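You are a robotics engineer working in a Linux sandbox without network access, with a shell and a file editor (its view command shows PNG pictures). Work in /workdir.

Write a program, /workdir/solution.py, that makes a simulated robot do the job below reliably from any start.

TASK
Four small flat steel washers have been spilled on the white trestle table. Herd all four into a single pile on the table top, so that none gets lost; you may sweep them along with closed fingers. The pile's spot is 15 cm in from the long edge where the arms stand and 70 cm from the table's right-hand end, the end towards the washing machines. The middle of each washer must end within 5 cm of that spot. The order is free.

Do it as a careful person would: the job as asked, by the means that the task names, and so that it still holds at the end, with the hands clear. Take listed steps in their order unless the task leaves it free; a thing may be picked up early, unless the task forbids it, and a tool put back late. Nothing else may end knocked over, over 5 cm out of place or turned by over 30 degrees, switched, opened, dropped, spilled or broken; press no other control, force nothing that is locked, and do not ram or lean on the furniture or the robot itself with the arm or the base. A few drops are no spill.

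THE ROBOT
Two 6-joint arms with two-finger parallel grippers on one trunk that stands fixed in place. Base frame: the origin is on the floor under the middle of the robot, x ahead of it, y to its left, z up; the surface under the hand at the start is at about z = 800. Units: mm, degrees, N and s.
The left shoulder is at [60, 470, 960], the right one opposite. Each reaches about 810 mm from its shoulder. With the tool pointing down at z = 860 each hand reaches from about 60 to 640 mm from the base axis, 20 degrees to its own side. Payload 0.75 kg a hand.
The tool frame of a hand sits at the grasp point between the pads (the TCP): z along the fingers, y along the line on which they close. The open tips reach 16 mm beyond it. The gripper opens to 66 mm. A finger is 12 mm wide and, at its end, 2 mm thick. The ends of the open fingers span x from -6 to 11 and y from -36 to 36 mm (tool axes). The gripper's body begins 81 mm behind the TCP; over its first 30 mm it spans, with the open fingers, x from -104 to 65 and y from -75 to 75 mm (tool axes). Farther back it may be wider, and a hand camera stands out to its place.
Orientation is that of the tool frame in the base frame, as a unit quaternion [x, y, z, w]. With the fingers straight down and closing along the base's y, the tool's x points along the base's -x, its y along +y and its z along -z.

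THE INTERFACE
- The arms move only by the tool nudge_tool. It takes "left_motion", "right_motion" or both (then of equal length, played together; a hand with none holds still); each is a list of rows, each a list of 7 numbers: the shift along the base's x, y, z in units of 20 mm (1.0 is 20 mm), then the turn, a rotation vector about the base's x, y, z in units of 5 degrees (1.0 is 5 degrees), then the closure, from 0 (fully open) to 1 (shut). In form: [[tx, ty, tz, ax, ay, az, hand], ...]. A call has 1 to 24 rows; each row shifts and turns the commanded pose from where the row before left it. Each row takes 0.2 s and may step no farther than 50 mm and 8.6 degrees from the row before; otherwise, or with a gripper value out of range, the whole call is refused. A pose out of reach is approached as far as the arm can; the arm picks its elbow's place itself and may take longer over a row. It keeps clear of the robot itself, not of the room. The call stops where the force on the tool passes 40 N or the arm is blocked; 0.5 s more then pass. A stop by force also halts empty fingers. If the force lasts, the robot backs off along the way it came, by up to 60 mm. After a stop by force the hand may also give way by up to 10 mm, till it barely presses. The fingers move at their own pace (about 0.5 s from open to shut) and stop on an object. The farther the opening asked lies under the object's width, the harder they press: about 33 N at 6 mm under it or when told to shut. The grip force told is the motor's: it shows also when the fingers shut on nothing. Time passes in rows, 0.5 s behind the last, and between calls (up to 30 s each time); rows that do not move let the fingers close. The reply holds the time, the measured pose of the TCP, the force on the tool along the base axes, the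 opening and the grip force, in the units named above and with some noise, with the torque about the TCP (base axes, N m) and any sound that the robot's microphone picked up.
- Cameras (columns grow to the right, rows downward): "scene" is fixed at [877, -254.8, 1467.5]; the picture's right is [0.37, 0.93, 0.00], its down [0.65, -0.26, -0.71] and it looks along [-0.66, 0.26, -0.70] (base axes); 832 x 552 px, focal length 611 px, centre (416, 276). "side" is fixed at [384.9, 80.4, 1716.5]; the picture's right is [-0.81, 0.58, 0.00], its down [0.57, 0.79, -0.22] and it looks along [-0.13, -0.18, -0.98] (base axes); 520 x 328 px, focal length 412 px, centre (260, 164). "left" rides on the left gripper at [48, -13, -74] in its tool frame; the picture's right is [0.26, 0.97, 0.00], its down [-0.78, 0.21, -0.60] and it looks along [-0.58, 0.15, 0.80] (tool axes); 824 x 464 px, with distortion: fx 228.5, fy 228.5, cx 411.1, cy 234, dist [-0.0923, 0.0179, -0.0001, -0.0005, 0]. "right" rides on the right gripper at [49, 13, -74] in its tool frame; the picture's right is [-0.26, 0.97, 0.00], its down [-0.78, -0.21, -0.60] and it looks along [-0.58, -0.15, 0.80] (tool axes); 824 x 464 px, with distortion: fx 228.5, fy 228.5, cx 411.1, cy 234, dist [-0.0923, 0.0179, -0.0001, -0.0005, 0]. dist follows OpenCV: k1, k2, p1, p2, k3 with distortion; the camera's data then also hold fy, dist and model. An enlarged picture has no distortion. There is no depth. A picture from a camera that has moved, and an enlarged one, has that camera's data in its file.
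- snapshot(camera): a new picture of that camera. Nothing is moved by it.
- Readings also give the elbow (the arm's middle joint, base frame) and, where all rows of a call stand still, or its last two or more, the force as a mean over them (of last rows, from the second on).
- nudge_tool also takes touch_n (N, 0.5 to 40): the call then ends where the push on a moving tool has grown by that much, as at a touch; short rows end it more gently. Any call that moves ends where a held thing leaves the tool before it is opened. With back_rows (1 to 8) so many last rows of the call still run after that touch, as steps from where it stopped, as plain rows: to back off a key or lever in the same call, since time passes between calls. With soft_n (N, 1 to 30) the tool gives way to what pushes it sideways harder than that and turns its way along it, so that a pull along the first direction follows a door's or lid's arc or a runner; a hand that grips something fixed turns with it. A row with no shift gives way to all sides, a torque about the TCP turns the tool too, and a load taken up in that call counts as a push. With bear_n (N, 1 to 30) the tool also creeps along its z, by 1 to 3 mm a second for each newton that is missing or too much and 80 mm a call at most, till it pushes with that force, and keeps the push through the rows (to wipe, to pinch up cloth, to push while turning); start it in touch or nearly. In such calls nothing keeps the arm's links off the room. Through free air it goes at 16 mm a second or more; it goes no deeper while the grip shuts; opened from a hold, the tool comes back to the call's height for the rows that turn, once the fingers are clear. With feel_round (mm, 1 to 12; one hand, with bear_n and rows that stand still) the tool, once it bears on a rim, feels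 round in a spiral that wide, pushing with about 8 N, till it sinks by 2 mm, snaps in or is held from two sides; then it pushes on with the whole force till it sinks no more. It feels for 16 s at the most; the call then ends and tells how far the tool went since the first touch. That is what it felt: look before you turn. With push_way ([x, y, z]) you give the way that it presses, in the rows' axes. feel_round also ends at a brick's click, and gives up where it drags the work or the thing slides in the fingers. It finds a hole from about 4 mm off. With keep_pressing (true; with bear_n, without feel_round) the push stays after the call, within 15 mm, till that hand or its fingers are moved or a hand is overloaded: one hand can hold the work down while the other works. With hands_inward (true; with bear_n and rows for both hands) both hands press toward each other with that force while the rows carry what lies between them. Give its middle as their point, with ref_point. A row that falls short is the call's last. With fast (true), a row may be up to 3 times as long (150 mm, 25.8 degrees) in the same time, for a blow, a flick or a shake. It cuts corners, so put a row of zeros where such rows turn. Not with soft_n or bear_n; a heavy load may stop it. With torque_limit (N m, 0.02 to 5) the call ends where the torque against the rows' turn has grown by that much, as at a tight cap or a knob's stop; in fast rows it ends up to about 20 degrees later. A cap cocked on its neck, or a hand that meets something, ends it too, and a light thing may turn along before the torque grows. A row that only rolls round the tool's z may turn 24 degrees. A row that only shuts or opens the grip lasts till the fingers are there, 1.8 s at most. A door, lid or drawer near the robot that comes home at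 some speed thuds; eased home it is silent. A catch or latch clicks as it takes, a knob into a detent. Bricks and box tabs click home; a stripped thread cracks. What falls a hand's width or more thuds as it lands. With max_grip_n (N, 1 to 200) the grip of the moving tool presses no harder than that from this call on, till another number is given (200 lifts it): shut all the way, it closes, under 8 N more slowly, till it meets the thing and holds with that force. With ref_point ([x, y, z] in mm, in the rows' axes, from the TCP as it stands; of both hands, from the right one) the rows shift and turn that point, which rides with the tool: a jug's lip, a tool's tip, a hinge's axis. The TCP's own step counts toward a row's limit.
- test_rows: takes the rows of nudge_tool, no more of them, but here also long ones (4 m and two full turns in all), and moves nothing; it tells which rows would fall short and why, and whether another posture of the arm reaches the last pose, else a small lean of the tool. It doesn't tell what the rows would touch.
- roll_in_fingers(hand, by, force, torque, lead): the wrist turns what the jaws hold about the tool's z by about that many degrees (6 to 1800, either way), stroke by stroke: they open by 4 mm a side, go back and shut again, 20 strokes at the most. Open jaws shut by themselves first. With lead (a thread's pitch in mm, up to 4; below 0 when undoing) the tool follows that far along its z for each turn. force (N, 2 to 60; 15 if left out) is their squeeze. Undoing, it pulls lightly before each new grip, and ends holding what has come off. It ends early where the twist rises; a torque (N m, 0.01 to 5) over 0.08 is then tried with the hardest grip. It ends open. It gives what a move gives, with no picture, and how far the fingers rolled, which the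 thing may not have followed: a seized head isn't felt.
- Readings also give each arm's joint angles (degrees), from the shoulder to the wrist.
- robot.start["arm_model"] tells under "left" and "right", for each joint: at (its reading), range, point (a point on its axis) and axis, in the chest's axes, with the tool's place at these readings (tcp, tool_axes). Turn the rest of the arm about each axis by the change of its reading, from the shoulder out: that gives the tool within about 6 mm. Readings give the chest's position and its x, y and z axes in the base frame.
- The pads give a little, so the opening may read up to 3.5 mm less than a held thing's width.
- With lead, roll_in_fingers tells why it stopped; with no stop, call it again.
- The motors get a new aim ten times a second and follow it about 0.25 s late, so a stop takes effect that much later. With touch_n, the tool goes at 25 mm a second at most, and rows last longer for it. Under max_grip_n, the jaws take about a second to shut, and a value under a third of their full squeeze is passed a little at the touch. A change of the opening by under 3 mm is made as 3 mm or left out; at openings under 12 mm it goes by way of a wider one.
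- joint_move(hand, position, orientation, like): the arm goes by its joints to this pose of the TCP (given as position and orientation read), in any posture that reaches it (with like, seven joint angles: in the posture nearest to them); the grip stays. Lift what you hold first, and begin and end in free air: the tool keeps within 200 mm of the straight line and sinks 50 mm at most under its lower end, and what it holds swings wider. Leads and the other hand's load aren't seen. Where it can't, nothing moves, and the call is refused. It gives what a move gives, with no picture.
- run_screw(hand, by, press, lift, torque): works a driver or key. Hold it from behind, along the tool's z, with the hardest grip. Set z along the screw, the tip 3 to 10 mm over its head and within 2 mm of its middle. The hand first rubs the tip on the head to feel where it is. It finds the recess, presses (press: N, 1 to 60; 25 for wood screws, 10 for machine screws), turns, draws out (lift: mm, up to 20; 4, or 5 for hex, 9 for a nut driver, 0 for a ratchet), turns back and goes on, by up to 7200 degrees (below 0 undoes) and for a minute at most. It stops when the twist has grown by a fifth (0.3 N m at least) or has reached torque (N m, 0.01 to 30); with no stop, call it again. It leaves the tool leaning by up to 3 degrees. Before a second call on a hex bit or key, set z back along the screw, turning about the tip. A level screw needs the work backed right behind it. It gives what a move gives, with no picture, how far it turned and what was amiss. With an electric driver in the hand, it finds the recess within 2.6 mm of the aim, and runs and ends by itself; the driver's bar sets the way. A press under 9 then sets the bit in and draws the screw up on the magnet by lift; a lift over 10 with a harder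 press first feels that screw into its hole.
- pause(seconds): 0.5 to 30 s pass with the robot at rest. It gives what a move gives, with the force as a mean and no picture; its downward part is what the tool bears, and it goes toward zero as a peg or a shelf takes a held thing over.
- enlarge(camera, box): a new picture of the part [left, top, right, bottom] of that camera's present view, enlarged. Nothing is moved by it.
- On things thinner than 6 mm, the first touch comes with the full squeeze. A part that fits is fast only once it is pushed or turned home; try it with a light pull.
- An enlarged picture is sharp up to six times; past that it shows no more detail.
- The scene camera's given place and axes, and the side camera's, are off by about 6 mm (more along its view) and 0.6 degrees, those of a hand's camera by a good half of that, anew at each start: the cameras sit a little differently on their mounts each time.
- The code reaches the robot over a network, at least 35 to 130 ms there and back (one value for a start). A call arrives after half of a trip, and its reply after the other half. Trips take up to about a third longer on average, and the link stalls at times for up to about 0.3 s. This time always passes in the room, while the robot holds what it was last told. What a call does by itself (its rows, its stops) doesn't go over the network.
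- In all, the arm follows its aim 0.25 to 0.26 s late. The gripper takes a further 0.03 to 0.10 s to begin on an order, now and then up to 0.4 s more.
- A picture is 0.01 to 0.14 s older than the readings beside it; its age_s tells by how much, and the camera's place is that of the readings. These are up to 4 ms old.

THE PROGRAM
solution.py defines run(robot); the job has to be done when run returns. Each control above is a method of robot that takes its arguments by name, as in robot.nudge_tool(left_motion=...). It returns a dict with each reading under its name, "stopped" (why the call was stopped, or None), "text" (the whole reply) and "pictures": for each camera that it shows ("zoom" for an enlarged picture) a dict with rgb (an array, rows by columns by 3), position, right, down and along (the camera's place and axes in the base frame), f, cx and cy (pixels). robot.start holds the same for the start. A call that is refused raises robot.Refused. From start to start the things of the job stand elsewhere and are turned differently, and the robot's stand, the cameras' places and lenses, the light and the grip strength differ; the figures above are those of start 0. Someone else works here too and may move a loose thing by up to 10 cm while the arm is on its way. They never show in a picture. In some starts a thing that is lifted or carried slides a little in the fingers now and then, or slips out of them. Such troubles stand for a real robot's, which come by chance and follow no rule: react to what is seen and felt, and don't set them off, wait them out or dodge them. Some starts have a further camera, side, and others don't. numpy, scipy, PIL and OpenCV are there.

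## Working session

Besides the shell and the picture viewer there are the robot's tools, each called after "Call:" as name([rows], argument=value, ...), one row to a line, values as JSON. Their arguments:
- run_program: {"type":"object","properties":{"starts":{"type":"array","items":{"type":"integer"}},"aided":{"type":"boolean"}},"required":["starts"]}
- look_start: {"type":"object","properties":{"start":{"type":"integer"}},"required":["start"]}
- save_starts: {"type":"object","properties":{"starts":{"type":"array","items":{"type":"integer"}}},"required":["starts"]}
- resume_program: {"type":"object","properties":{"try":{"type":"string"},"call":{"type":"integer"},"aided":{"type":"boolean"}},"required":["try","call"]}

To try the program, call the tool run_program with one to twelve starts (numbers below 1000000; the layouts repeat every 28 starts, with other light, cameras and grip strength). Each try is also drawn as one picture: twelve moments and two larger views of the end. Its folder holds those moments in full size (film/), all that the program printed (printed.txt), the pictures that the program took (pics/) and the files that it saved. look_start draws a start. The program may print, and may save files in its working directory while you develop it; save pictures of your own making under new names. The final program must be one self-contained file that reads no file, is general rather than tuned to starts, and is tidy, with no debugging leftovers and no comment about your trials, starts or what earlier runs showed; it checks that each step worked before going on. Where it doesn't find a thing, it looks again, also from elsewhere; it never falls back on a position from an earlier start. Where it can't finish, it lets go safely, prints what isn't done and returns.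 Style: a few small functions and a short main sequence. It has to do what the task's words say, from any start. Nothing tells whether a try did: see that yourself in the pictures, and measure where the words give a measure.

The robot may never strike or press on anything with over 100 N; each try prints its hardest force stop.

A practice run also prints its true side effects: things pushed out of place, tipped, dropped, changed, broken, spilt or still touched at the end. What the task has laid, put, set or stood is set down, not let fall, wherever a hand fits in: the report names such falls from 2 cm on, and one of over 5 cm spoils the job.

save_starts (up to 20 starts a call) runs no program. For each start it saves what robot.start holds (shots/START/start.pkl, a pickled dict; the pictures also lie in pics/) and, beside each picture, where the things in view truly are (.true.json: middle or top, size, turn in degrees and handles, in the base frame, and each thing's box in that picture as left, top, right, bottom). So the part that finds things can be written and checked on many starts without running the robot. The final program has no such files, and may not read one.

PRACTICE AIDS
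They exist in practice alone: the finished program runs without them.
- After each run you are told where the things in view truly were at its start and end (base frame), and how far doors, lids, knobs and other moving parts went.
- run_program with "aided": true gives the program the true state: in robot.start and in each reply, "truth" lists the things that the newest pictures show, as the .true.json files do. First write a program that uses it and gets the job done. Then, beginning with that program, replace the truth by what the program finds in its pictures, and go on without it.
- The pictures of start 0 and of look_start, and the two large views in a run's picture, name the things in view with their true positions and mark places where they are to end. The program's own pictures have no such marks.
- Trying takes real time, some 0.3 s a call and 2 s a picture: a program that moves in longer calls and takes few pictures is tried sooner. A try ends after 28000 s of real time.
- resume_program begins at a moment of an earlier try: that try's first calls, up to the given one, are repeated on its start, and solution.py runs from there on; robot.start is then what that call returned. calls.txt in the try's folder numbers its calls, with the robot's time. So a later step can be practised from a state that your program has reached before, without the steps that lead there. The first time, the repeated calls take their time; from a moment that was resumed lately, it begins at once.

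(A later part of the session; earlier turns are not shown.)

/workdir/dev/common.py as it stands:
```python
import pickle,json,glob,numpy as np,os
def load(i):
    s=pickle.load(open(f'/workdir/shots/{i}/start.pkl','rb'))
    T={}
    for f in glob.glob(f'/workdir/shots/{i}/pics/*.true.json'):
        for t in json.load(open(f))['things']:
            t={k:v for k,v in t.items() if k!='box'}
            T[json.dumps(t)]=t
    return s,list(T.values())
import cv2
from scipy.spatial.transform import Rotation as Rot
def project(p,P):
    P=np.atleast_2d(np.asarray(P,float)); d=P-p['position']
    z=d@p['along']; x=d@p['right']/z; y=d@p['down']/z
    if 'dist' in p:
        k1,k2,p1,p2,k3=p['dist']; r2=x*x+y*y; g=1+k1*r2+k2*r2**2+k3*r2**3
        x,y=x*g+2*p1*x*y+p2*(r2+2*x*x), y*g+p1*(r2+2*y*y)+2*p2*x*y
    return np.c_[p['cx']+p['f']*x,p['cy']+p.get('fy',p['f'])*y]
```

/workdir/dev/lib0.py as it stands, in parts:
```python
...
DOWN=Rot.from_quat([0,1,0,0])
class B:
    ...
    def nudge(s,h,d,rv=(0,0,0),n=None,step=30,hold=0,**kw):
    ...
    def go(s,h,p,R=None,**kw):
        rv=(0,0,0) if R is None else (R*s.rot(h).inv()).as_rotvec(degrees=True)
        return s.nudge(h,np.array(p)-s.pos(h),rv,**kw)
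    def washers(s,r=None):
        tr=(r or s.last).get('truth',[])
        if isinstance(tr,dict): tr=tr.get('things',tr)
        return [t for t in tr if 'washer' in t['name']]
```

```bash
cd /workdir; ls runs/002_start0 runs/002_start0/*/; cat runs/002_start0/calls.txt | cut -c1-200; grep -v -E '^(left_|chest)' runs/002_start0/printed.txt | cut -c1-400
```

```text
runs/002_start0:
calls.txt
film
film.png
pics
printed.txt
solution.py

runs/002_start0/film/:
00_0s.png
01_0s.png
02_6s.png
03_6s.png
04_9s.png
05_9s.png
06_15s.png
07_15s.png
08_21s.png
09_21s.png
10_21s.png
11_21s.png

runs/002_start0/pics/:
000_left.json
000_left.png
000_right.json
000_right.png
000_scene.json
000_scene.png
000_side.json
000_side.png
009_scene.json
009_scene.png
1 1.8 s nudge_tool
2 3.8 s nudge_tool
3 4.8 s nudge_tool
4 5.8 s nudge_tool
5 6.6 s nudge_tool
6 7.4 s nudge_tool
7 8.8 s nudge_tool
8 8.8 s snapshot
9 10.5 s nudge_tool
10 12.1 s nudge_tool
11 13.7 s nudge_tool
12 15.3 s nudge_tool
13 16.9 s nudge_tool
14 18.5 s nudge_tool
15 19.4 s nudge_tool
16 21.4 s nudge_tool
[{'name': 'fender washer', 'centre': [289.0, 69.0, 801.0], 'size': [22.0, 22.0, 2.0], 'yaw': 135.0, 'tilt': 0, 'foot_top_z': [800.0, 802.0]}, {'name': 'trestle table', 'top': [600.0, -75.0, 800.0], 'size': [1390.0, 740.0], 'yaw': -90.0}, {'name': 'fender washer', 'centre': [360.0, -226.0, 801.0], 'size': [34.0, 34.0, 2.0], 'yaw': -63.0, 'tilt': 0, 'foot_top_z': [800.0, 802.0]}, {'name': 'fender wa
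nudge right [0. 0. 0.] [0. 0. 0.] {} -> [ 317.9 -157.4 1073.1] [-0.5  0.3  0.1] F [-3.9, -5.3, -4.6] stop None t 1.8 []
time_s: 1.8
right_position: [317.9, -157.4, 1073.1]
right_orientation: [-0.001, 1.0, -0.004, -0.003]
right_ft_force: [-3.9, -5.3, -4.6]
right_mean force: [-3.47, -5.11, -4.76]
right_moment: [0.24, -0.16, 0.02]
right_gripper_width: 0.0
right_gripper_force: 26.1
right_joint angles: [50.5, 9.6, 0.0, 75.3, -0.1, 95.7, 50.3]
right_elbow: [128.9, -386.1, 1246.0]
right joints allow a turn about the tool's z of: [120.0, -220.0]
dict_keys(['stopped', 'text', 'time_s', 'left_position', 'left_orientation', 'left_ft_force', 'left_mean force', 'left_moment', 'left_gripper_width', 'left_gripper_force', 'left_joint angles', 'left_elbow', 'right_position', 'right_orientation', 'right_ft_force', 'right_mean force', 'right_moment', 'right_gripper_width', 'right_gripper_force', 'right_joint angles', 'right_elbow', "right joints all
nudge right [  42.1  -68.6 -173.1] [ 0.5 -0.3 -0.1] {} -> [ 357.6 -225.8  907.6] [ 0.6 -0.3 -0.1] F [1.3, 0.8, 5.4] stop None t 3.8 []
nudge right [0. 0. 0.] [0. 0. 0.] {} -> [ 357.8 -225.9  906.5] [ 0.6 -0.3 -0.1] F [1.2, 1.6, 6.6] stop None t 4.8 []
nudge right [  2.2  -0.1 -56.5] [-0.6  0.3  0.1] {} -> [ 359.8 -225.8  850.9] [ 0.5 -0.1 -0.1] F [1.9, 1.8, 5.9] stop None t 5.8 []
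nudge right [  0.2  -0.2 -15.9] [-0.5  0.1  0.1] {} -> [ 360.7 -227.5  835. ] [-0.2 -0.2  0.3] F [2.7, 0.9, 6.7] stop None t 6.6 []
nudge right [-0.7  1.5  0. ] [ 0.2  0.2 -0.3] {} -> [ 359.9 -227.   833.5] [-0.1  0.1  0. ] F [-0.8, -0.5, 5.4] stop None t 7.4 []
nudge right [  0.   0. -30.] [0. 0. 0.] {'touch_n': 3} -> [ 359.4 -227.6  827.7] [-0.6  0.5 -0.1] F [-0.3, -1.0, -3.3] stop stopped in row 4 (right hand): the force on the tool changed by as much as was asked; the commanded pose now lies on the row's line, as far along as the tool got t 8.8 []
time_s: 8.8
right_position: [359.4, -227.6, 827.7]
right_orientation: [0.001, 1.0, -0.005, -0.004]
right_ft_force: [-0.3, -1.0, -3.3]
right_moment: [0.29, -0.24, -0.01]
right_gripper_width: 0.0
right_gripper_force: 25.9
right_joint angles: [39.0, 20.0, 0.0, 110.3, -0.1, 50.3, 39.1]
right_elbow: [183.0, -370.0, 1221.8]
right joints allow a turn about the tool's z of: [130.0, -210.0]
stopped in row 4 (right hand): the force on the tool changed by as much as was asked; the commanded pose now lies on the row's line, as far along as the tool got
nudge right [0. 0. 0.] [0. 0. 0.] {'bear_n': 4, 'push_way': [0, 0, -1]} -> [ 359.2 -226.8  825.8] [-0.3  0.5 -0.2] F [-1.5, -2.1, 4.9] stop None t 10.5 []
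time_s: 10.5
right_position: [359.2, -226.8, 825.8]
right_orientation: [0.002, 1.0, -0.003, -0.004]
right_ft_force: [-1.5, -2.1, 4.9]
right_mean force: [1.37, 0.47, 1.84]
right_moment: [-0.2, 0.18, 0.03]
right_gripper_width: 0.0
right_gripper_force: 25.9
right_joint angles: [39.1, 20.3, 0.0, 110.3, 0.2, 50.0, 39.1]
right_elbow: [183.9, -368.8, 1220.9]
right joints allow a turn about the tool's z of: [130.0, -210.0]
[[289.0, 69.0, 801.0], [360.0, -226.0, 801.0], [589.0, -60.0, 801.0], [445.0, 106.0, 801.0]]
nudge right [ 0. 40.  0.] [0. 0. 0.] {'bear_n': 4, 'push_way': [0, 0, -1]} -> [ 360.  -195.9  817.3] [-0.9  0.7  0. ] F [-11.0, -17.3, 10.3] stop None t 12.1 []
[[289.0, 69.0, 801.0], [360.0, -226.0, 801.0], [589.0, -60.0, 801.0], [445.0, 106.0, 801.0]]
nudge right [ 0. 40.  0.] [0. 0. 0.] {'bear_n': 4, 'push_way': [0, 0, -1]} -> [ 360.6 -154.2  817.7] [-0.8  0.6 -0.1] F [-9.3, -13.2, 4.0] stop None t 13.7 []
[[289.0, 69.0, 801.0], [360.0, -226.0, 801.0], [589.0, -60.0, 801.0], [445.0, 106.0, 801.0]]
nudge right [ 0. 40.  0.] [0. 0. 0.] {'bear_n': 4, 'push_way': [0, 0, -1]} -> [ 361.7 -113.5  818.1] [-0.8  0.5 -0.1] F [-10.1, -16.0, 5.7] stop None t 15.3 []
[[289.0, 69.0, 801.0], [360.0, -226.0, 801.0], [589.0, -60.0, 801.0], [445.0, 106.0, 801.0]]
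nudge right [40.  0.  0.] [0. 0. 0.] {'bear_n': 4, 'push_way': [0, 0, -1]} -> [ 392.1 -104.2  817.9] [-0.3  1.1  0.3] F [-16.0, -12.9, 4.8] stop None t 16.9 []
[[289.0, 69.0, 801.0], [360.0, -226.0, 801.0], [589.0, -60.0, 801.0], [445.0, 106.0, 801.0]]
nudge right [-40.   0.   0.] [0. 0. 0.] {'bear_n': 4, 'push_way': [0, 0, -1]} -> [ 375.7 -109.3  818.1] [ 0.2 -1.  -0.8] F [19.4, 11.5, 8.2] stop None t 18.5 []
[[289.0, 69.0, 801.0], [360.0, -226.0, 801.0], [589.0, -60.0, 801.0], [445.0, 106.0, 801.0]]
nudge right [ 0.  0. 40.] [0. 0. 0.] {} -> [ 356.8 -112.6  833.7] [-2.2  1.9  0. ] F [-0.4, -1.7, -9.0] stop None t 19.4 []
nudge right [  0.   0. 200.] [0. 0. 0.] {} -> [ 362.5 -105.2 1037.3] [-1.8  1.6 -0.1] F [-4.1, -5.6, -7.7] stop None t 21.4 []
[[289.0, 69.0, 801.0], [360.0, -226.0, 801.0], [589.0, -60.0, 801.0], [445.0, 106.0, 801.0]]
```

View /workdir/runs/002_start0/film.png

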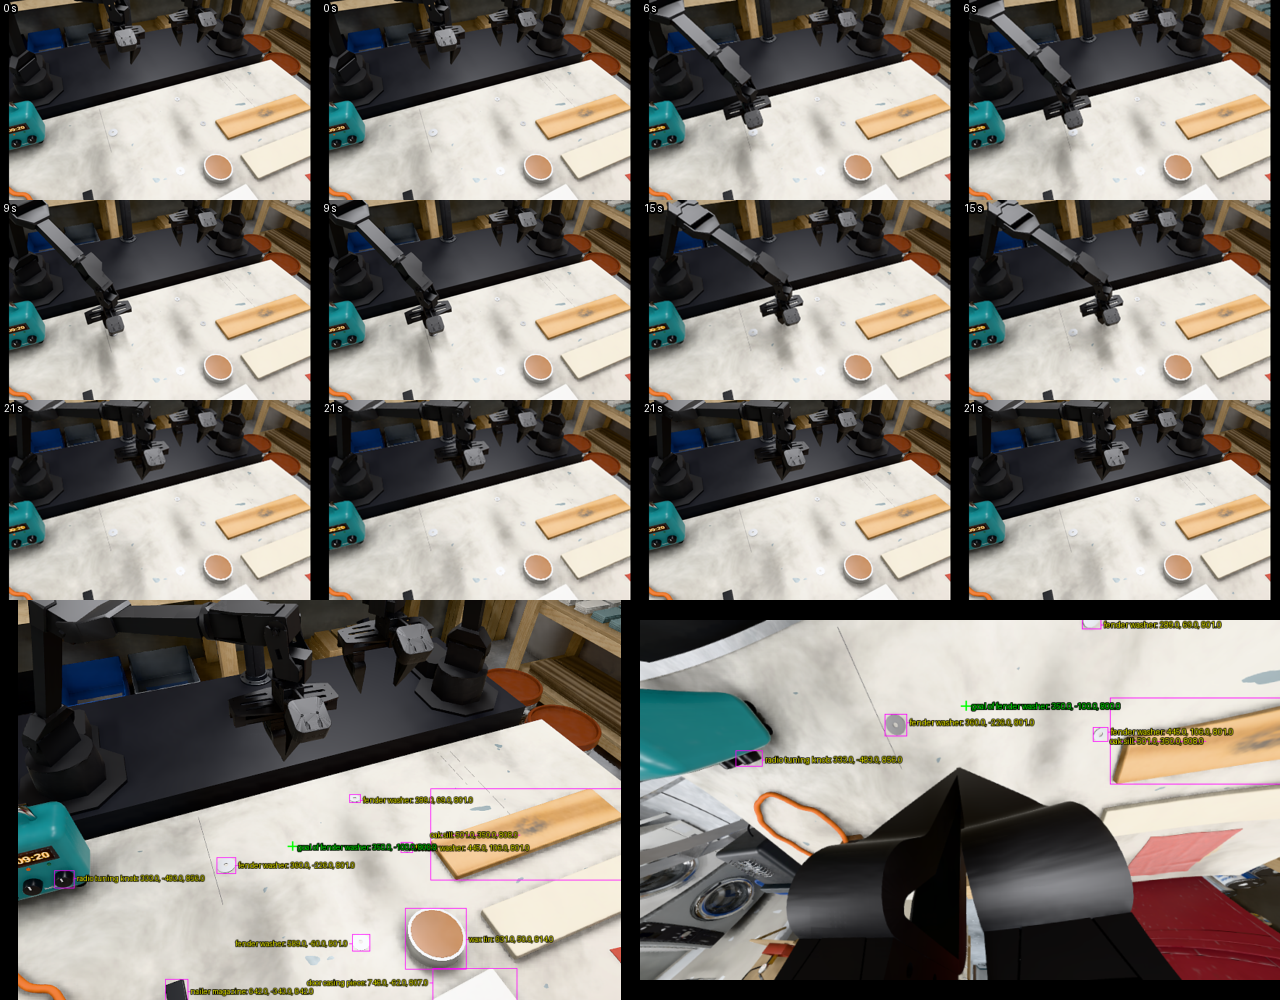

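```bash
cd /workdir; cat > dev/e1.py <<'E'
def run(robot):
    b=B(robot)
    W=b.washers(robot.start)
    w=np.array([t for t in W if t['size'][0]==34][0]['centre'])
    h='right'; b.grip[h]=1
    def snap():
        r=robot.snapshot(camera=h); print('   snap',[(t['centre'],t['tilt'],t.get('box')) for t in b.washers(r)])
    r=b.nudge(h,[0,0,0],n=4)
    b.go(h,[w[0],w[1],900],DOWN,hold=2); snap()
    b.go(h,[w[0],w[1],850],DOWN,hold=2); snap()
    b.go(h,[w[0],w[1],835],DOWN,hold=2); snap()
    for i in range(6):
        b.nudge(h,[0,0,-4],hold=2); print('    mean',b.last['right_mean force'])
    snap()
    r=b.nudge(h,[0,0,0],n=5,bear_n=4,push_way=[0,0,-1])
    snap()
    for i in range(3):
        r=b.nudge(h,[0,40,0],n=5,bear_n=4,push_way=[0,0,-1]); snap()
    r=b.nudge(h,[40,0,0],n=5,bear_n=4,push_way=[0,0,-1]); snap()
    r=b.nudge(h,[-40,0,0],n=5,bear_n=4,push_way=[0,0,-1]); snap()
    b.nudge(h,[0,0,40]); snap()
    b.nudge(h,[0,0,200])
E
cat dev/lib0.py dev/e1.py > solution.py
```

```text
(no output)
```

Call:
run_program(starts=[0], aided=true)

```text
start 0: the program ran to its end; ended at 28 s after 29 calls; force stops 0; side effects: none; picture: runs/003_start0/film.png
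truly, at the start (base frame, mm): fender washer middle [289.0, 69.0, 801.0], turned 135.0 degrees; trestle table top [600.0, -75.0, 800.0], turned -90.0 degrees; fender washer middle [360.0, -226.0, 801.0], turned -63.0 degrees; fender washer middle [589.0, -60.0, 801.0], turned -133.0 degrees; fender washer middle [445.0, 106.0, 801.0], turned -36.0 degrees; radio tuning knob middle [333.0, -483.0, 856.0], turned to 0.0 degrees (shut 0.0, open 270.0); magazine catch middle [574.0, -343.0, 830.0], slid to -0.0 (shut 0.0, open 4.0); oak sill middle [501.0, 350.0, 808.0], turned -90.0 degrees; radio volume knob middle [331.0, -529.0, 856.0], turned to 0.0 degrees (shut 0.0, open 270.0); nailer magazine middle [642.0, -343.0, 842.0], slid to 0.1 (shut 0.0, open 70.0); wax tin middle [631.0, 50.0, 814.0], turned -90.0 degrees
truly, at the end (base frame, mm): fender washer middle [289.0, 69.0, 801.0], turned 135.0 degrees; trestle table top [600.0, -75.0, 800.0], turned -90.0 degrees; fender washer middle [365.0, -109.0, 801.0], turned -63.0 degrees; fender washer middle [589.0, -60.0, 801.0], turned -133.0 degrees; fender washer middle [445.0, 106.0, 801.0], turned -36.0 degrees; wax tin middle [631.0, 50.0, 814.0], turned -90.0 degrees; nailer magazine middle [642.0, -343.0, 842.0], slid to 0.1 (shut 0.0, open 70.0); oak sill middle [501.0, 350.0, 808.0], turned -90.0 degrees; radio tuning knob middle [333.0, -483.0, 856.0], turned to 0.0 degrees (shut 0.0, open 270.0); door casing piece middle [746.0, -62.0, 807.0], turned -86.0 degrees
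truly, parts that move: radio tuning knob turns from 0 (shut) to 270 (open) degrees: 0 at the start, 0 to 0 on the way, 0 at the end; magazine catch slides from 0 (shut) to 4 (open) mm: -0 at the start, -0 to -0 on the way, -0 at the end; radio volume knob turns from 0 (shut) to 270 (open) degrees: 0 at the start, 0 to 0 on the way, 0 at the end; nailer magazine slides from 0 (shut) to 70 (open) mm: 0.1 at the start, 0.1 to 0.1 on the way, 0.1 at the end; nailer trigger slides from 0 (shut) to 6 (open) mm: -0 at the start, -0 to -0 on the way, -0 at the end; nailer nose slides from 0 (shut) to 6 (open) mm: -0 at the start, -0 to -0 on the way, -0 at the end
  0. -4.] [0. 0. 0.] {} -> [ 361.7 -225.8  819.1] [0.1 0.  0.3] F [-1.9, -0.9, 24.2] stop None t 14.5 []
    mean [-2.04, -1.01, 23.98]
   snap [([289.0, 69.0, 801.0], 0, None), ([361.0, -226.0, 801.0], 0, None), ([589.0, -60.0, 801.0], 0, None), ([445.0, 106.0, 801.0], 0, None)]
nudge right [0. 0. 0.] [0. 0. 0.] {'bear_n': 4, 'push_way': [0, 0, -1]} -> [ 360.5 -226.7  819.2] [-0.1  0.2  0.3] F [-2.4, -1.8, 7.1] stop None t 16.2 []
   snap [([289.0, 69.0, 801.0], 0, None), ([360.0, -226.0, 801.0], 0, None), ([589.0, -60.0, 801.0], 0, None), ([445.0, 106.0, 801.0], 0, None)]
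nudge right [ 0. 40.  0.] [0. 0. 0.] {'bear_n': 4, 'push_way': [0, 0, -1]} -> [ 362.5 -191.6  819.2] [-0.3 -0.1  0.2] F [-9.8, -12.5, 8.9] stop None t 17.9 []
   snap [([289.0, 69.0, 801.0], 0, None), ([362.0, -191.0, 801.0], 0, None), ([589.0, -60.0, 801.0], 0, None), ([445.0, 106.0, 801.0], 0, None)]
nudge right [ 0. 40.  0.] [0. 0. 0.] {'bear_n': 4, 'push_way': [0, 0, -1]} -> [ 363.2 -151.5  819.5] [-0.3 -0.1  0.2] F [-9.1, -14.3, 8.9] stop None t 19.6 []
   snap [([289.0, 69.0, 801.0], 0, None), ([363.0, -151.0, 801.0], 0, None), ([589.0, -60.0, 801.0], 0, None), ([445.0, 106.0, 801.0], 0, None)]
nudge right [ 0. 40.  0.] [0. 0. 0.] {'bear_n': 4, 'push_way': [0, 0, -1]} -> [ 363.5 -111.6  819.8] [-0.3 -0.1  0.1] F [-8.3, -15.4, 7.4] stop None t 21.3 []
   snap [([289.0, 69.0, 801.0], 0, None), ([363.0, -112.0, 801.0], 0, None), ([589.0, -60.0, 801.0], 0, None), ([445.0, 106.0, 801.0], 0, None)]
nudge right [40.  0.  0.] [0. 0. 0.] {'bear_n': 4, 'push_way': [0, 0, -1]} -> [ 395.7 -104.1  819.7] [-0.1  0.2  0.6] F [-15.0, -11.9, 7.2] stop None t 23.0 []
   snap [([289.0, 69.0, 801.0], 0, None), ([395.0, -104.0, 801.0], 0, None), ([589.0, -60.0, 801.0], 0, None), ([445.0, 106.0, 801.0], 0, None)]
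nudge right [-40.   0.   0.] [0. 0. 0.] {'bear_n': 4, 'push_way': [0, 0, -1]} -> [ 369.9 -108.1  819.6] [-0.1 -0.6 -0.1] F [15.4, 10.9, 9.8] stop None t 24.7 []
   snap [([289.0, 69.0, 801.0], 0, None), ([370.0, -108.0, 801.0], 0, None), ([589.0, -60.0, 801.0], 0, None), ([445.0, 106.0, 801.0], 0, None)]
nudge right [ 0.  0. 40.] [0. 0. 0.] {} -> [ 357.3 -113.7  835.7] [-2.5  1.8  0.3] F [-0.7, -1.2, -7.7] stop None t 25.8 []
   snap [([289.0, 69.0, 801.0], 0, None), ([365.0, -109.0, 801.0], 0, None), ([589.0, -60.0, 801.0], 0, None), ([445.0, 106.0, 801.0], 0, None)]
nudge right [  0.   0. 200.] [0. 0. 0.] {} -> [ 363.9 -107.2 1042.6] [-1.8  1.3  0. ] F [-4.8, -6.5, -7.8] stop None t 27.9 []
```

```bash
cd /workdir; head -24 runs/003_start0/printed.txt | cut -c1-220; ls runs/003_start0/pics; python3 - <<'E'
from PIL import Image
import glob
fs=sorted(glob.glob('/workdir/runs/003_start0/pics/*_right.png'))[1:]
fs=[fs[i] for i in (0,1,2,3,6,10)]
im=Image.new('RGB',(824*2,464*3))
for i,f in enumerate(fs): im.paste(Image.open(f),((i%2)*824,(i//2)*464))
im.save('/workdir/dev/m.png')
E
```

```text
nudge right [0. 0. 0.] [0. 0. 0.] {} -> [ 317.9 -157.4 1073.1] [-0.5  0.3  0.1] F [-3.9, -5.3, -4.6] stop None t 1.8 []
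nudge right [  42.1  -68.6 -173.1] [ 0.5 -0.3 -0.1] {} -> [ 357.6 -225.9  906.7] [ 0.6 -0.3 -0.1] F [0.9, 2.2, 5.9] stop None t 4.2 []
   snap [([289.0, 69.0, 801.0], 0, None), ([360.0, -226.0, 801.0], 0, None), ([589.0, -60.0, 801.0], 0, None), ([445.0, 106.0, 801.0], 0, None)]
nudge right [  2.4  -0.1 -56.7] [-0.6  0.3  0.1] {} -> [ 360.  -226.2  850.5] [ 0.5 -0.2 -0.1] F [1.3, 1.7, 6.8] stop None t 5.7 []
   snap [([289.0, 69.0, 801.0], 0, None), ([360.0, -226.0, 801.0], 0, None), ([589.0, -60.0, 801.0], 0, None), ([445.0, 106.0, 801.0], 0, None)]
nudge right [  0.    0.2 -15.5] [-0.5  0.2  0.1] {} -> [ 360.3 -226.4  835.3] [-0.1  0.3  0.1] F [1.6, 2.6, 6.2] stop None t 7.0 []
   snap [([289.0, 69.0, 801.0], 0, None), ([360.0, -226.0, 801.0], 0, None), ([589.0, -60.0, 801.0], 0, None), ([445.0, 106.0, 801.0], 0, None)]
nudge right [ 0.  0. -4.] [0. 0. 0.] {} -> [ 360.7 -226.4  830.7] [-0.1  0.3  0.2] F [1.0, 2.3, 5.0] stop None t 8.3 []
    mean [1.84, 2.01, 5.89]
nudge right [ 0.  0. -4.] [0. 0. 0.] {} -> [ 360.6 -226.1  826.9] [-0.1  0.3  0.2] F [3.4, 2.4, 5.7] stop None t 9.5 []
    mean [2.1, 2.2, 5.73]
nudge right [ 0.  0. -4.] [0. 0. 0.] {} -> [ 360.7 -226.7  823.1] [-0.1  0.3  0.2] F [2.2, 1.6, 5.8] stop None t 10.7 []
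    mean [2.09, 2.16, 6.04]
nudge right [ 0.  0. -4.] [0. 0. 0.] {} -> [ 360.8 -226.4  818.9] [-0.1  0.2  0.2] F [1.9, 1.1, 7.9] stop None t 11.9 []
    mean [2.09, 2.29, 6.96]
nudge right [ 0.  0. -4.] [0. 0. 0.] {} -> [ 361.2 -226.2  818.8] [0.  0.1 0.3] F [0.8, 1.1, 18.9] stop None t 13.1 []
    mean [0.78, 1.1, 17.63]
nudge right [ 0.  0. -4.] [0. 0. 0.] {} -> [ 361.7 -225.8  819.1] [0.1 0.  0.3] F [-1.9, -0.9, 24.2] stop None t 14.5 []
    mean [-2.04, -1.01, 23.98]
   snap [([289.0, 69.0, 801.0], 0, None), ([361.0, -226.0, 801.0], 0, None), ([589.0, -60.0, 801.0], 0, None), ([445.0, 106.0, 801.0], 0, None)]
nudge right [0. 0. 0.] [0. 0. 0.] {'bear_n': 4, 'push_way': [0, 0, -1]} -> [ 360.5 -226.7  819.2] [-0.1  0.2  0.3] F [-2.4, -1.8, 7.1] stop None t 16.2 []
   snap [([289.0, 69.0, 801.0], 0, None), ([360.0, -226.0, 801.0], 0, None), ([589.0, -60.0, 801.0], 0, None), ([445.0, 106.0, 801.0], 0, None)]
nudge right [ 0. 40.  0.] [0. 0. 0.] {'bear_n': 4, 'push_way': [0, 0, -1]} -> [ 362.5 -191.6  819.2] [-0.3 -0.1  0.2] F [-9.8, -12.5, 8.9] stop None t 17.9 []
   snap [([289.0, 69.0, 801.0], 0, None), ([362.0, -191.0, 801.0], 0, None), ([589.0, -60.0, 801.0], 0, None), ([445.0, 106.0, 801.0], 0, None)]
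000_left.json
000_left.png
000_right.json
000_right.png
000_scene.json
000_scene.png
000_side.json
000_side.png
003_right.json
003_right.png
006_right.json
006_right.png
008_right.json
008_right.png
016_right.json
016_right.png
018_right.json
018_right.png
021_right.json
021_right.png
023_right.json
023_right.png
025_right.json
025_right.png
028_right.json
028_right.png
030_right.json
030_right.png
032_right.json
032_right.png
```

View /workdir/dev/m.png

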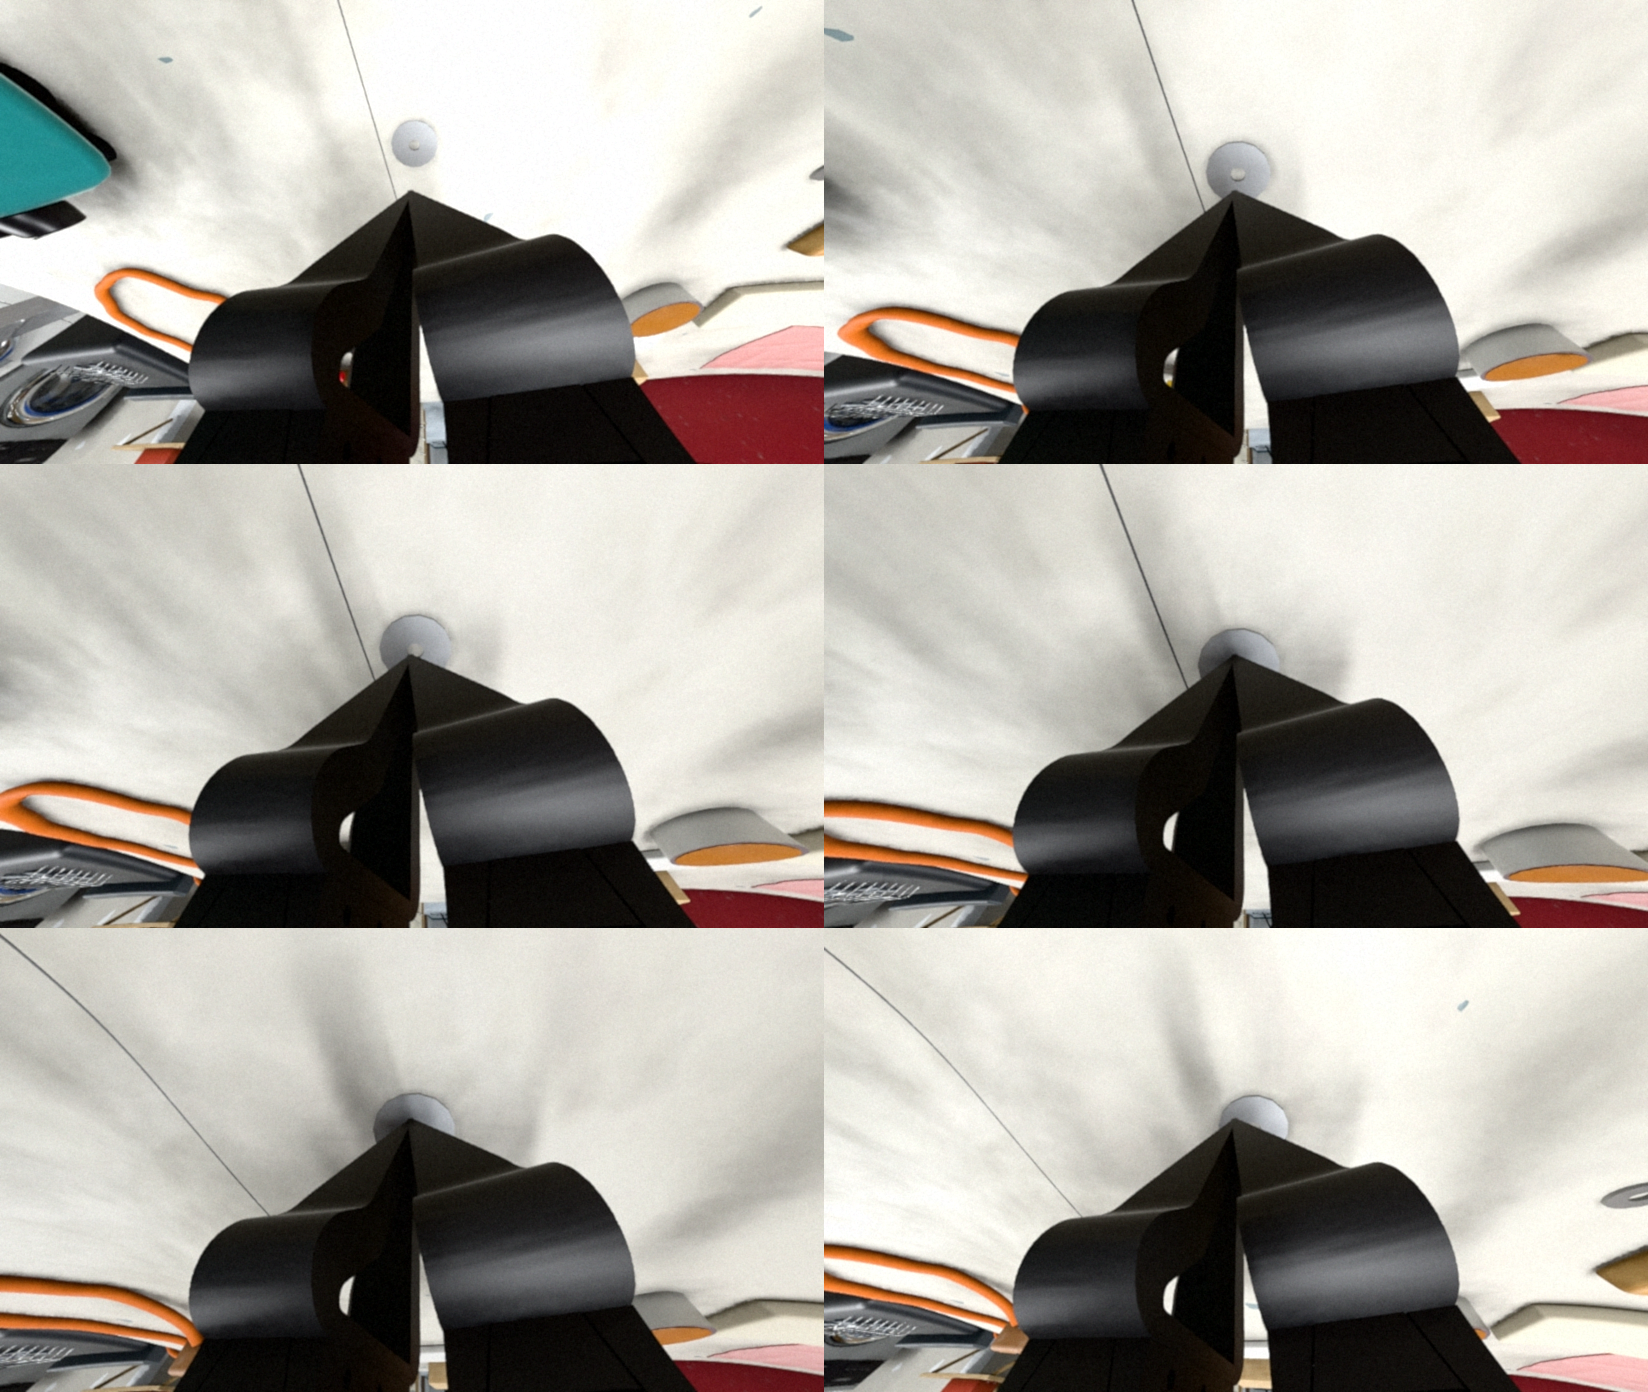

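Call:
save_starts(starts=[28,29,30,31,32,33,34,35,36,37,38,39,40,41,42,43,44,45,46,47])

```text
shots/28: start.pkl, pics/000_scene.true.json, pics/000_right.true.json, pics/000_left.true.json, pics/000_side.true.json
shots/29: start.pkl, pics/000_scene.true.json, pics/000_right.true.json, pics/000_left.true.json, pics/000_side.true.json
shots/30: start.pkl, pics/000_scene.true.json, pics/000_right.true.json, pics/000_left.true.json, pics/000_side.true.json
shots/31: start.pkl, pics/000_scene.true.json, pics/000_right.true.json, pics/000_left.true.json, pics/000_side.true.json
shots/32: start.pkl, pics/000_scene.true.json, pics/000_right.true.json, pics/000_left.true.json, pics/000_side.true.json
shots/33: start.pkl, pics/000_scene.true.json, pics/000_right.true.json, pics/000_left.true.json, pics/000_side.true.json
shots/34: start.pkl, pics/000_scene.true.json, pics/000_right.true.json, pics/000_left.true.json, pics/000_side.true.json
shots/35: start.pkl, pics/000_scene.true.json, pics/000_right.true.json, pics/000_left.true.json, pics/000_side.true.json
shots/36: start.pkl, pics/000_scene.true.json, pics/000_right.true.json, pics/000_left.true.json, pics/000_side.true.json
shots/37: start.pkl, pics/000_scene.true.json, pics/000_right.true.json, pics/000_left.true.json, pics/000_side.true.json
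shots/38: start.pkl, pics/000_scene.true.json, pics/000_right.true.json, pics/000_left.true.json, pics/000_side.true.json
shots/39: start.pkl, pics/000_scene.true.json, pics/000_right.true.json, pics/000_left.true.json, pics/000_side.true.json
shots/40: start.pkl, pics/000_scene.true.json, pics/000_right.true.json, pics/000_left.true.json, pics/000_side.true.json
shots/41: start.pkl, pics/000_scene.true.json, pics/000_right.true.json, pics/000_left.true.json, pics/000_side.true.json
shots/42: start.pkl, pics/000_scene.true.json, pics/000_right.true.json, pics/000_left.true.json, pics/000_side.true.json
shots/43: start.pkl, pics/000_scene.true.json, pics/000_right.true.json, pics/000_left.true.json, pics/000_side.true.json
shots/44: start.pkl, pics/000_scene.true.json, pics/000_right.true.json, pics/000_left.true.json, pics/000_side.true.json
shots/45: start.pkl, pics/000_scene.true.json, pics/000_right.true.json, pics/000_left.true.json, pics/000_side.true.json
shots/46: start.pkl, pics/000_scene.true.json, pics/000_right.true.json, pics/000_left.true.json, pics/000_side.true.json
shots/47: start.pkl, pics/000_scene.true.json, pics/000_right.true.json, pics/000_left.true.json, pics/000_side.true.json
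```

Call:
save_starts(starts=[56,57,58,59,60,61,62,63,64,65,66,67,68,69,70,71,72,73,74,75])

```text
shots/56: start.pkl, pics/000_scene.true.json, pics/000_right.true.json, pics/000_left.true.json, pics/000_side.true.json
shots/57: start.pkl, pics/000_scene.true.json, pics/000_right.true.json, pics/000_left.true.json, pics/000_side.true.json
shots/58: start.pkl, pics/000_scene.true.json, pics/000_right.true.json, pics/000_left.true.json, pics/000_side.true.json
shots/59: start.pkl, pics/000_scene.true.json, pics/000_right.true.json, pics/000_left.true.json, pics/000_side.true.json
shots/60: start.pkl, pics/000_scene.true.json, pics/000_right.true.json, pics/000_left.true.json, pics/000_side.true.json
shots/61: start.pkl, pics/000_scene.true.json, pics/000_right.true.json, pics/000_left.true.json, pics/000_side.true.json
shots/62: start.pkl, pics/000_scene.true.json, pics/000_right.true.json, pics/000_left.true.json, pics/000_side.true.json
shots/63: start.pkl, pics/000_scene.true.json, pics/000_right.true.json, pics/000_left.true.json, pics/000_side.true.json
shots/64: start.pkl, pics/000_scene.true.json, pics/000_right.true.json, pics/000_left.true.json, pics/000_side.true.json
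shots/65: start.pkl, pics/000_scene.true.json, pics/000_right.true.json, pics/000_left.true.json, pics/000_side.true.json
shots/66: start.pkl, pics/000_scene.true.json, pics/000_right.true.json, pics/000_left.true.json, pics/000_side.true.json
shots/67: start.pkl, pics/000_scene.true.json, pics/000_right.true.json, pics/000_left.true.json, pics/000_side.true.json
shots/68: start.pkl, pics/000_scene.true.json, pics/000_right.true.json, pics/000_left.true.json, pics/000_side.true.json
shots/69: start.pkl, pics/000_scene.true.json, pics/000_right.true.json, pics/000_left.true.json, pics/000_side.true.json
shots/70: start.pkl, pics/000_scene.true.json, pics/000_right.true.json, pics/000_left.true.json, pics/000_side.true.json
shots/71: start.pkl, pics/000_scene.true.json, pics/000_right.true.json, pics/000_left.true.json, pics/000_side.true.json
shots/72: start.pkl, pics/000_scene.true.json, pics/000_right.true.json, pics/000_left.true.json, pics/000_side.true.json
shots/73: start.pkl, pics/000_scene.true.json, pics/000_right.true.json, pics/000_left.true.json, pics/000_side.true.json
shots/74: start.pkl, pics/000_scene.true.json, pics/000_right.true.json, pics/000_left.true.json, pics/000_side.true.json
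shots/75: start.pkl, pics/000_scene.true.json, pics/000_right.true.json, pics/000_left.true.json, pics/000_side.true.json
```

```bash
cd /workdir; cat > /tmp/a.py <<'E'
import sys; sys.path.insert(0,'/workdir/dev')
from common import *
seen={}
for i in sorted(map(int,os.listdir('shots'))):
    s,T=load(i)
    for t in T:
        if 'size' in t: seen[t['name']]=(t['size'],t.get('foot_top_z'))
    o=[]
    for c,p in s['pictures'].items():
        g=p['rgb'].min(2); o.append(f"{c}:{(g>=250).mean():.2f}/{np.percentile(p['rgb'].mean(2),85):.0f}")
    W=sorted([(t['size'][0],*t['centre'][:2]) for t in T if 'washer' in t['name']])
    print(i,i%28,' '.join(o),[t['top'][:2] for t in T if 'top' in t],[int(v) for v in W[-1]],np.round(s['pictures']['scene']['position']).astype(int))
print(seen)
E
python3 /tmp/a.py
```

```text
0 0 scene:0.00/235 right:0.00/238 left:0.00/211 side:0.00/223 [[600.0, -75.0]] [34, 360, -226] [ 877 -255 1468]
1 1 scene:0.01/235 right:0.00/213 left:0.00/211 side:0.00/204 [[600.0, -25.0]] [34, 236, -157] [1016 -612 1539]
2 2 scene:0.00/238 right:0.00/232 left:0.00/214 side:0.00/221 [[600.0, 25.0]] [34, 348, -108] [ 815 -344 1343]
3 3 scene:0.00/208 right:0.00/234 left:0.00/221 side:0.00/211 [[600.0, -75.0]] [34, 249, -141] [ -91  460 1485]
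4 4 scene:0.00/222 right:0.00/221 left:0.00/244 side:0.00/230 [[600.0, -25.0]] [34, 277, -305] [ 644 -386 1514]
5 5 scene:0.00/210 right:0.00/180 left:0.00/217 side:0.00/174 [[600.0, 25.0]] [34, 289, -134] [ 715 -107 1493]
6 6 scene:0.00/212 right:0.00/222 left:0.13/252 side:0.00/225 [[600.0, 25.0]] [34, 311, -142] [ -81 -458 1381]
7 7 scene:0.00/221 right:0.00/210 left:0.00/207 side:0.00/205 [[600.0, -25.0]] [34, 305, -249] [ 714 -245 1571]
8 8 scene:0.01/246 right:0.00/203 left:0.02/248 side:0.00/192 [[600.0, 25.0]] [34, 278, -169] [  53  454 1568]
9 9 scene:0.00/199 right:0.00/193 left:0.00/230 side:0.00/198 [[600.0, -75.0]] [34, 278, -271] [ 683   78 1480]
10 10 scene:0.00/233 right:0.42/255 left:0.00/217 side:0.00/233 [[600.0, 25.0]] [34, 392, -96] [ 860 -300 1780]
11 11 scene:0.00/214 right:0.00/234 left:0.00/235 side:0.00/230 [[600.0, -25.0]] [34, 270, -349] [ 724  418 1363]
12 12 scene:0.00/213 right:0.00/197 left:0.00/229 side:0.00/198 [[600.0, -25.0]] [34, 254, -43] [ -76 -362 1446]
13 13 scene:0.00/211 right:0.00/243 left:0.00/233 side:0.00/214 [[600.0, -25.0]] [34, 249, -64] [ 800  217 1424]
14 14 scene:0.02/239 right:0.00/195 left:0.00/212 side:0.00/213 [[600.0, -25.0]] [34, 304, -322] [1102  198 1708]
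15 15 scene:0.00/222 right:0.00/220 left:0.00/230 side:0.04/243 [[600.0, -25.0]] [34, 305, -362] [ 836 -377 1397]
16 16 scene:0.01/226 right:0.01/218 left:0.00/215 side:0.00/209 [[650.0, 25.0]] [34, 335, -136] [-154  437 1381]
17 17 scene:0.00/205 right:0.00/234 left:0.00/185 side:0.01/226 [[600.0, -25.0]] [34, 363, -227] [-113  324 1547]
18 18 scene:0.00/214 right:0.01/244 left:0.00/230 side:0.00/217 [[600.0, -25.0]] [34, 254, -216] [ 880 -304 1767]
19 19 scene:0.00/224 right:0.00/246 left:0.00/239 side:0.00/230 [[600.0, -25.0]] [34, 250, -108] [ 870   92 1319]
28 0 scene:0.00/218 right:0.00/192 left:0.00/193 side:0.00/214 [[600.0, -75.0]] [34, 360, -226] [ 830 -173 1535]
29 1 scene:0.00/217 right:0.00/204 left:0.00/220 side:0.00/223 [[600.0, -25.0]] [34, 236, -157] [ 801  184 1470]
30 2 scene:0.00/217 right:0.00/212 left:0.01/238 side:0.00/200 [[600.0, 25.0]] [34, 348, -108] [ 666 -219 1558]
31 3 scene:0.00/226 right:0.00/207 left:0.08/251 side:0.00/226 [[600.0, -75.0]] [34, 249, -141] [ 803  162 1455]
32 4 scene:0.00/214 right:0.02/249 left:0.00/206 side:0.00/216 [[600.0, -25.0]] [34, 277, -305] [ 721 -252 1506]
33 5 scene:0.01/238 right:0.00/214 left:0.00/227 side:0.00/167 [[600.0, 25.0]] [34, 289, -134] [-164  414 1520]
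34 6 scene:0.00/219 right:0.00/181 left:0.01/242 side:0.00/203 [[600.0, 25.0]] [34, 311, -142] [-167  412 1391]
35 7 scene:0.00/244 right:0.00/226 left:0.00/220 side:0.00/221 [[600.0, -25.0]] [34, 305, -249] [ 940 -100 1373]
36 8 scene:0.01/241 right:0.00/207 left:0.01/243 side:0.00/218 [[600.0, 25.0]] [34, 278, -169] [ -75  447 1521]
37 9 scene:0.00/233 right:0.00/197 left:0.00/214 side:0.02/239 [[600.0, -75.0]] [34, 278, -271] [ 825 -181 1326]
38 10 scene:0.00/212 right:0.00/177 left:0.00/200 side:0.00/215 [[600.0, 25.0]] [34, 392, -96] [ 852  -90 1368]
39 11 scene:0.14/253 right:0.00/188 left:0.00/196 side:0.00/204 [[600.0, -25.0]] [34, 270, -349] [ 733 -576 1387]
40 12 scene:0.00/215 right:0.00/220 left:0.00/223 side:0.00/219 [[600.0, -25.0]] [34, 254, -43] [-153  355 1471]
41 13 scene:0.00/202 right:0.00/210 left:0.00/232 side:0.01/231 [[600.0, -25.0]] [34, 249, -64] [ 852 -147 1324]
42 14 scene:0.00/246 right:0.01/248 left:0.00/237 side:0.00/212 [[600.0, -25.0]] [34, 304, -322] [ 829  192 1472]
43 15 scene:0.00/219 right:0.00/218 left:0.00/224 side:0.00/228 [[600.0, -25.0]] [34, 305, -362] [ 781 -539 1333]
44 16 scene:0.00/222 right:0.00/226 left:0.00/229 side:0.00/215 [[650.0, 25.0]] [34, 335, -136] [ 838 -312 1375]
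45 17 scene:0.00/222 right:0.00/222 left:0.00/195 side:0.00/207 [[600.0, -25.0]] [34, 363, -227] [ 589 -349 1579]
46 18 scene:0.00/221 right:0.00/216 left:0.00/230 side:0.03/250 [[600.0, -25.0]] [34, 254, -216] [ 738   88 1449]
47 19 scene:0.00/221 right:0.01/242 left:0.00/218 side:0.00/208 [[600.0, -25.0]] [34, 250, -108] [-164  368 1484]
56 0 scene:0.01/223 right:0.00/216 left:0.00/220 side:0.00/217 [[600.0, -75.0]] [34, 360, -226] [ 699  225 1573]
57 1 scene:0.00/209 right:0.00/203 left:0.00/207 side:0.00/217 [[600.0, -25.0]] [34, 236, -157] [ 590 -559 1399]
58 2 scene:0.00/205 right:0.23/255 left:0.00/226 side:0.00/204 [[600.0, 25.0]] [34, 348, -108] [ 924 -108 1351]
59 3 scene:0.00/202 right:0.01/240 left:0.00/229 side:0.00/217 [[600.0, -75.0]] [34, 249, -141] [ 891  -28 1351]
60 4 scene:0.00/212 right:0.00/204 left:0.00/187 side:0.00/170 [[600.0, -25.0]] [34, 277, -305] [ 739 -344 1452]
61 5 scene:0.00/230 right:0.00/236 left:0.00/213 side:0.00/214 [[600.0, 25.0]] [34, 289, -134] [-266  425 1363]
62 6 scene:0.00/211 right:0.00/235 left:0.04/247 side:0.01/238 [[600.0, 25.0]] [34, 311, -142] [ 735  -10 1486]
63 7 scene:0.21/254 right:0.05/246 left:0.27/254 side:0.00/244 [[600.0, -25.0]] [34, 305, -249] [-472  531 1647]
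64 8 scene:0.00/173 right:0.00/226 left:0.13/252 side:0.00/208 [[600.0, 25.0]] [34, 278, -169] [-330  563 1723]
65 9 scene:0.00/226 right:0.00/247 left:0.00/179 side:0.00/230 [[600.0, -75.0]] [34, 278, -271] [-230 -416 1405]
66 10 scene:0.00/230 right:0.00/243 left:0.00/237 side:0.00/225 [[600.0, 25.0]] [34, 392, -96] [ 686 -152 1510]
67 11 scene:0.00/215 right:0.00/194 left:0.00/241 side:0.00/216 [[600.0, -25.0]] [34, 270, -349] [ 670  278 1533]
68 12 scene:0.00/219 right:0.04/249 left:0.00/221 side:0.00/197 [[600.0, -25.0]] [34, 254, -43] [-122 -454 1324]
69 13 scene:0.00/231 right:0.00/237 left:0.00/213 side:0.00/233 [[600.0, -25.0]] [34, 249, -64] [ 782  333 1394]
70 14 scene:0.00/209 right:0.00/208 left:0.00/219 side:0.00/229 [[600.0, -25.0]] [34, 304, -322] [ 781  361 1412]
71 15 scene:0.00/234 right:0.00/225 left:0.00/234 side:0.02/246 [[600.0, -25.0]] [34, 305, -362] [ 974 -396 1775]
72 16 scene:0.00/203 right:0.00/211 left:0.00/222 side:0.00/231 [[650.0, 25.0]] [34, 335, -136] [ 963  172 1306]
73 17 scene:0.00/221 right:0.00/226 left:0.00/204 side:0.01/227 [[600.0, -25.0]] [34, 363, -227] [ 621  465 1418]
74 18 scene:0.00/241 right:0.00/218 left:0.00/210 side:0.00/229 [[600.0, -25.0]] [34, 254, -216] [ 812 -400 1780]
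75 19 scene:0.00/231 right:0.00/227 left:0.00/217 side:0.00/216 [[600.0, -25.0]] [34, 250, -108] [ 725  133 1494]
{'fender washer': ([22.0, 22.0, 2.0], [800.0, 802.0]), 'trestle table': ([1390.0, 740.0], None), 'oak sill': ([400.0, 90.0, 16.0], [800.0, 816.0]), 'wax tin': ([90.0, 90.0, 29.0], [800.0, 829.0]), 'primed baseboard': ([400.0, 90.0, 16.0], [800.0, 816.0]), 'door casing piece': ([340.0, 60.0, 14.0], [800.0, 814.0]), 'radio': ([260.0, 86.0, 192.0], [800.0, 992.0]), 'brad nailer': ([170.0, 200.0, 60.0], [800.0, 860.0]), 'casing backing block': ([340.0, 90.0, 38.0], [800.0, 838.0])}
```

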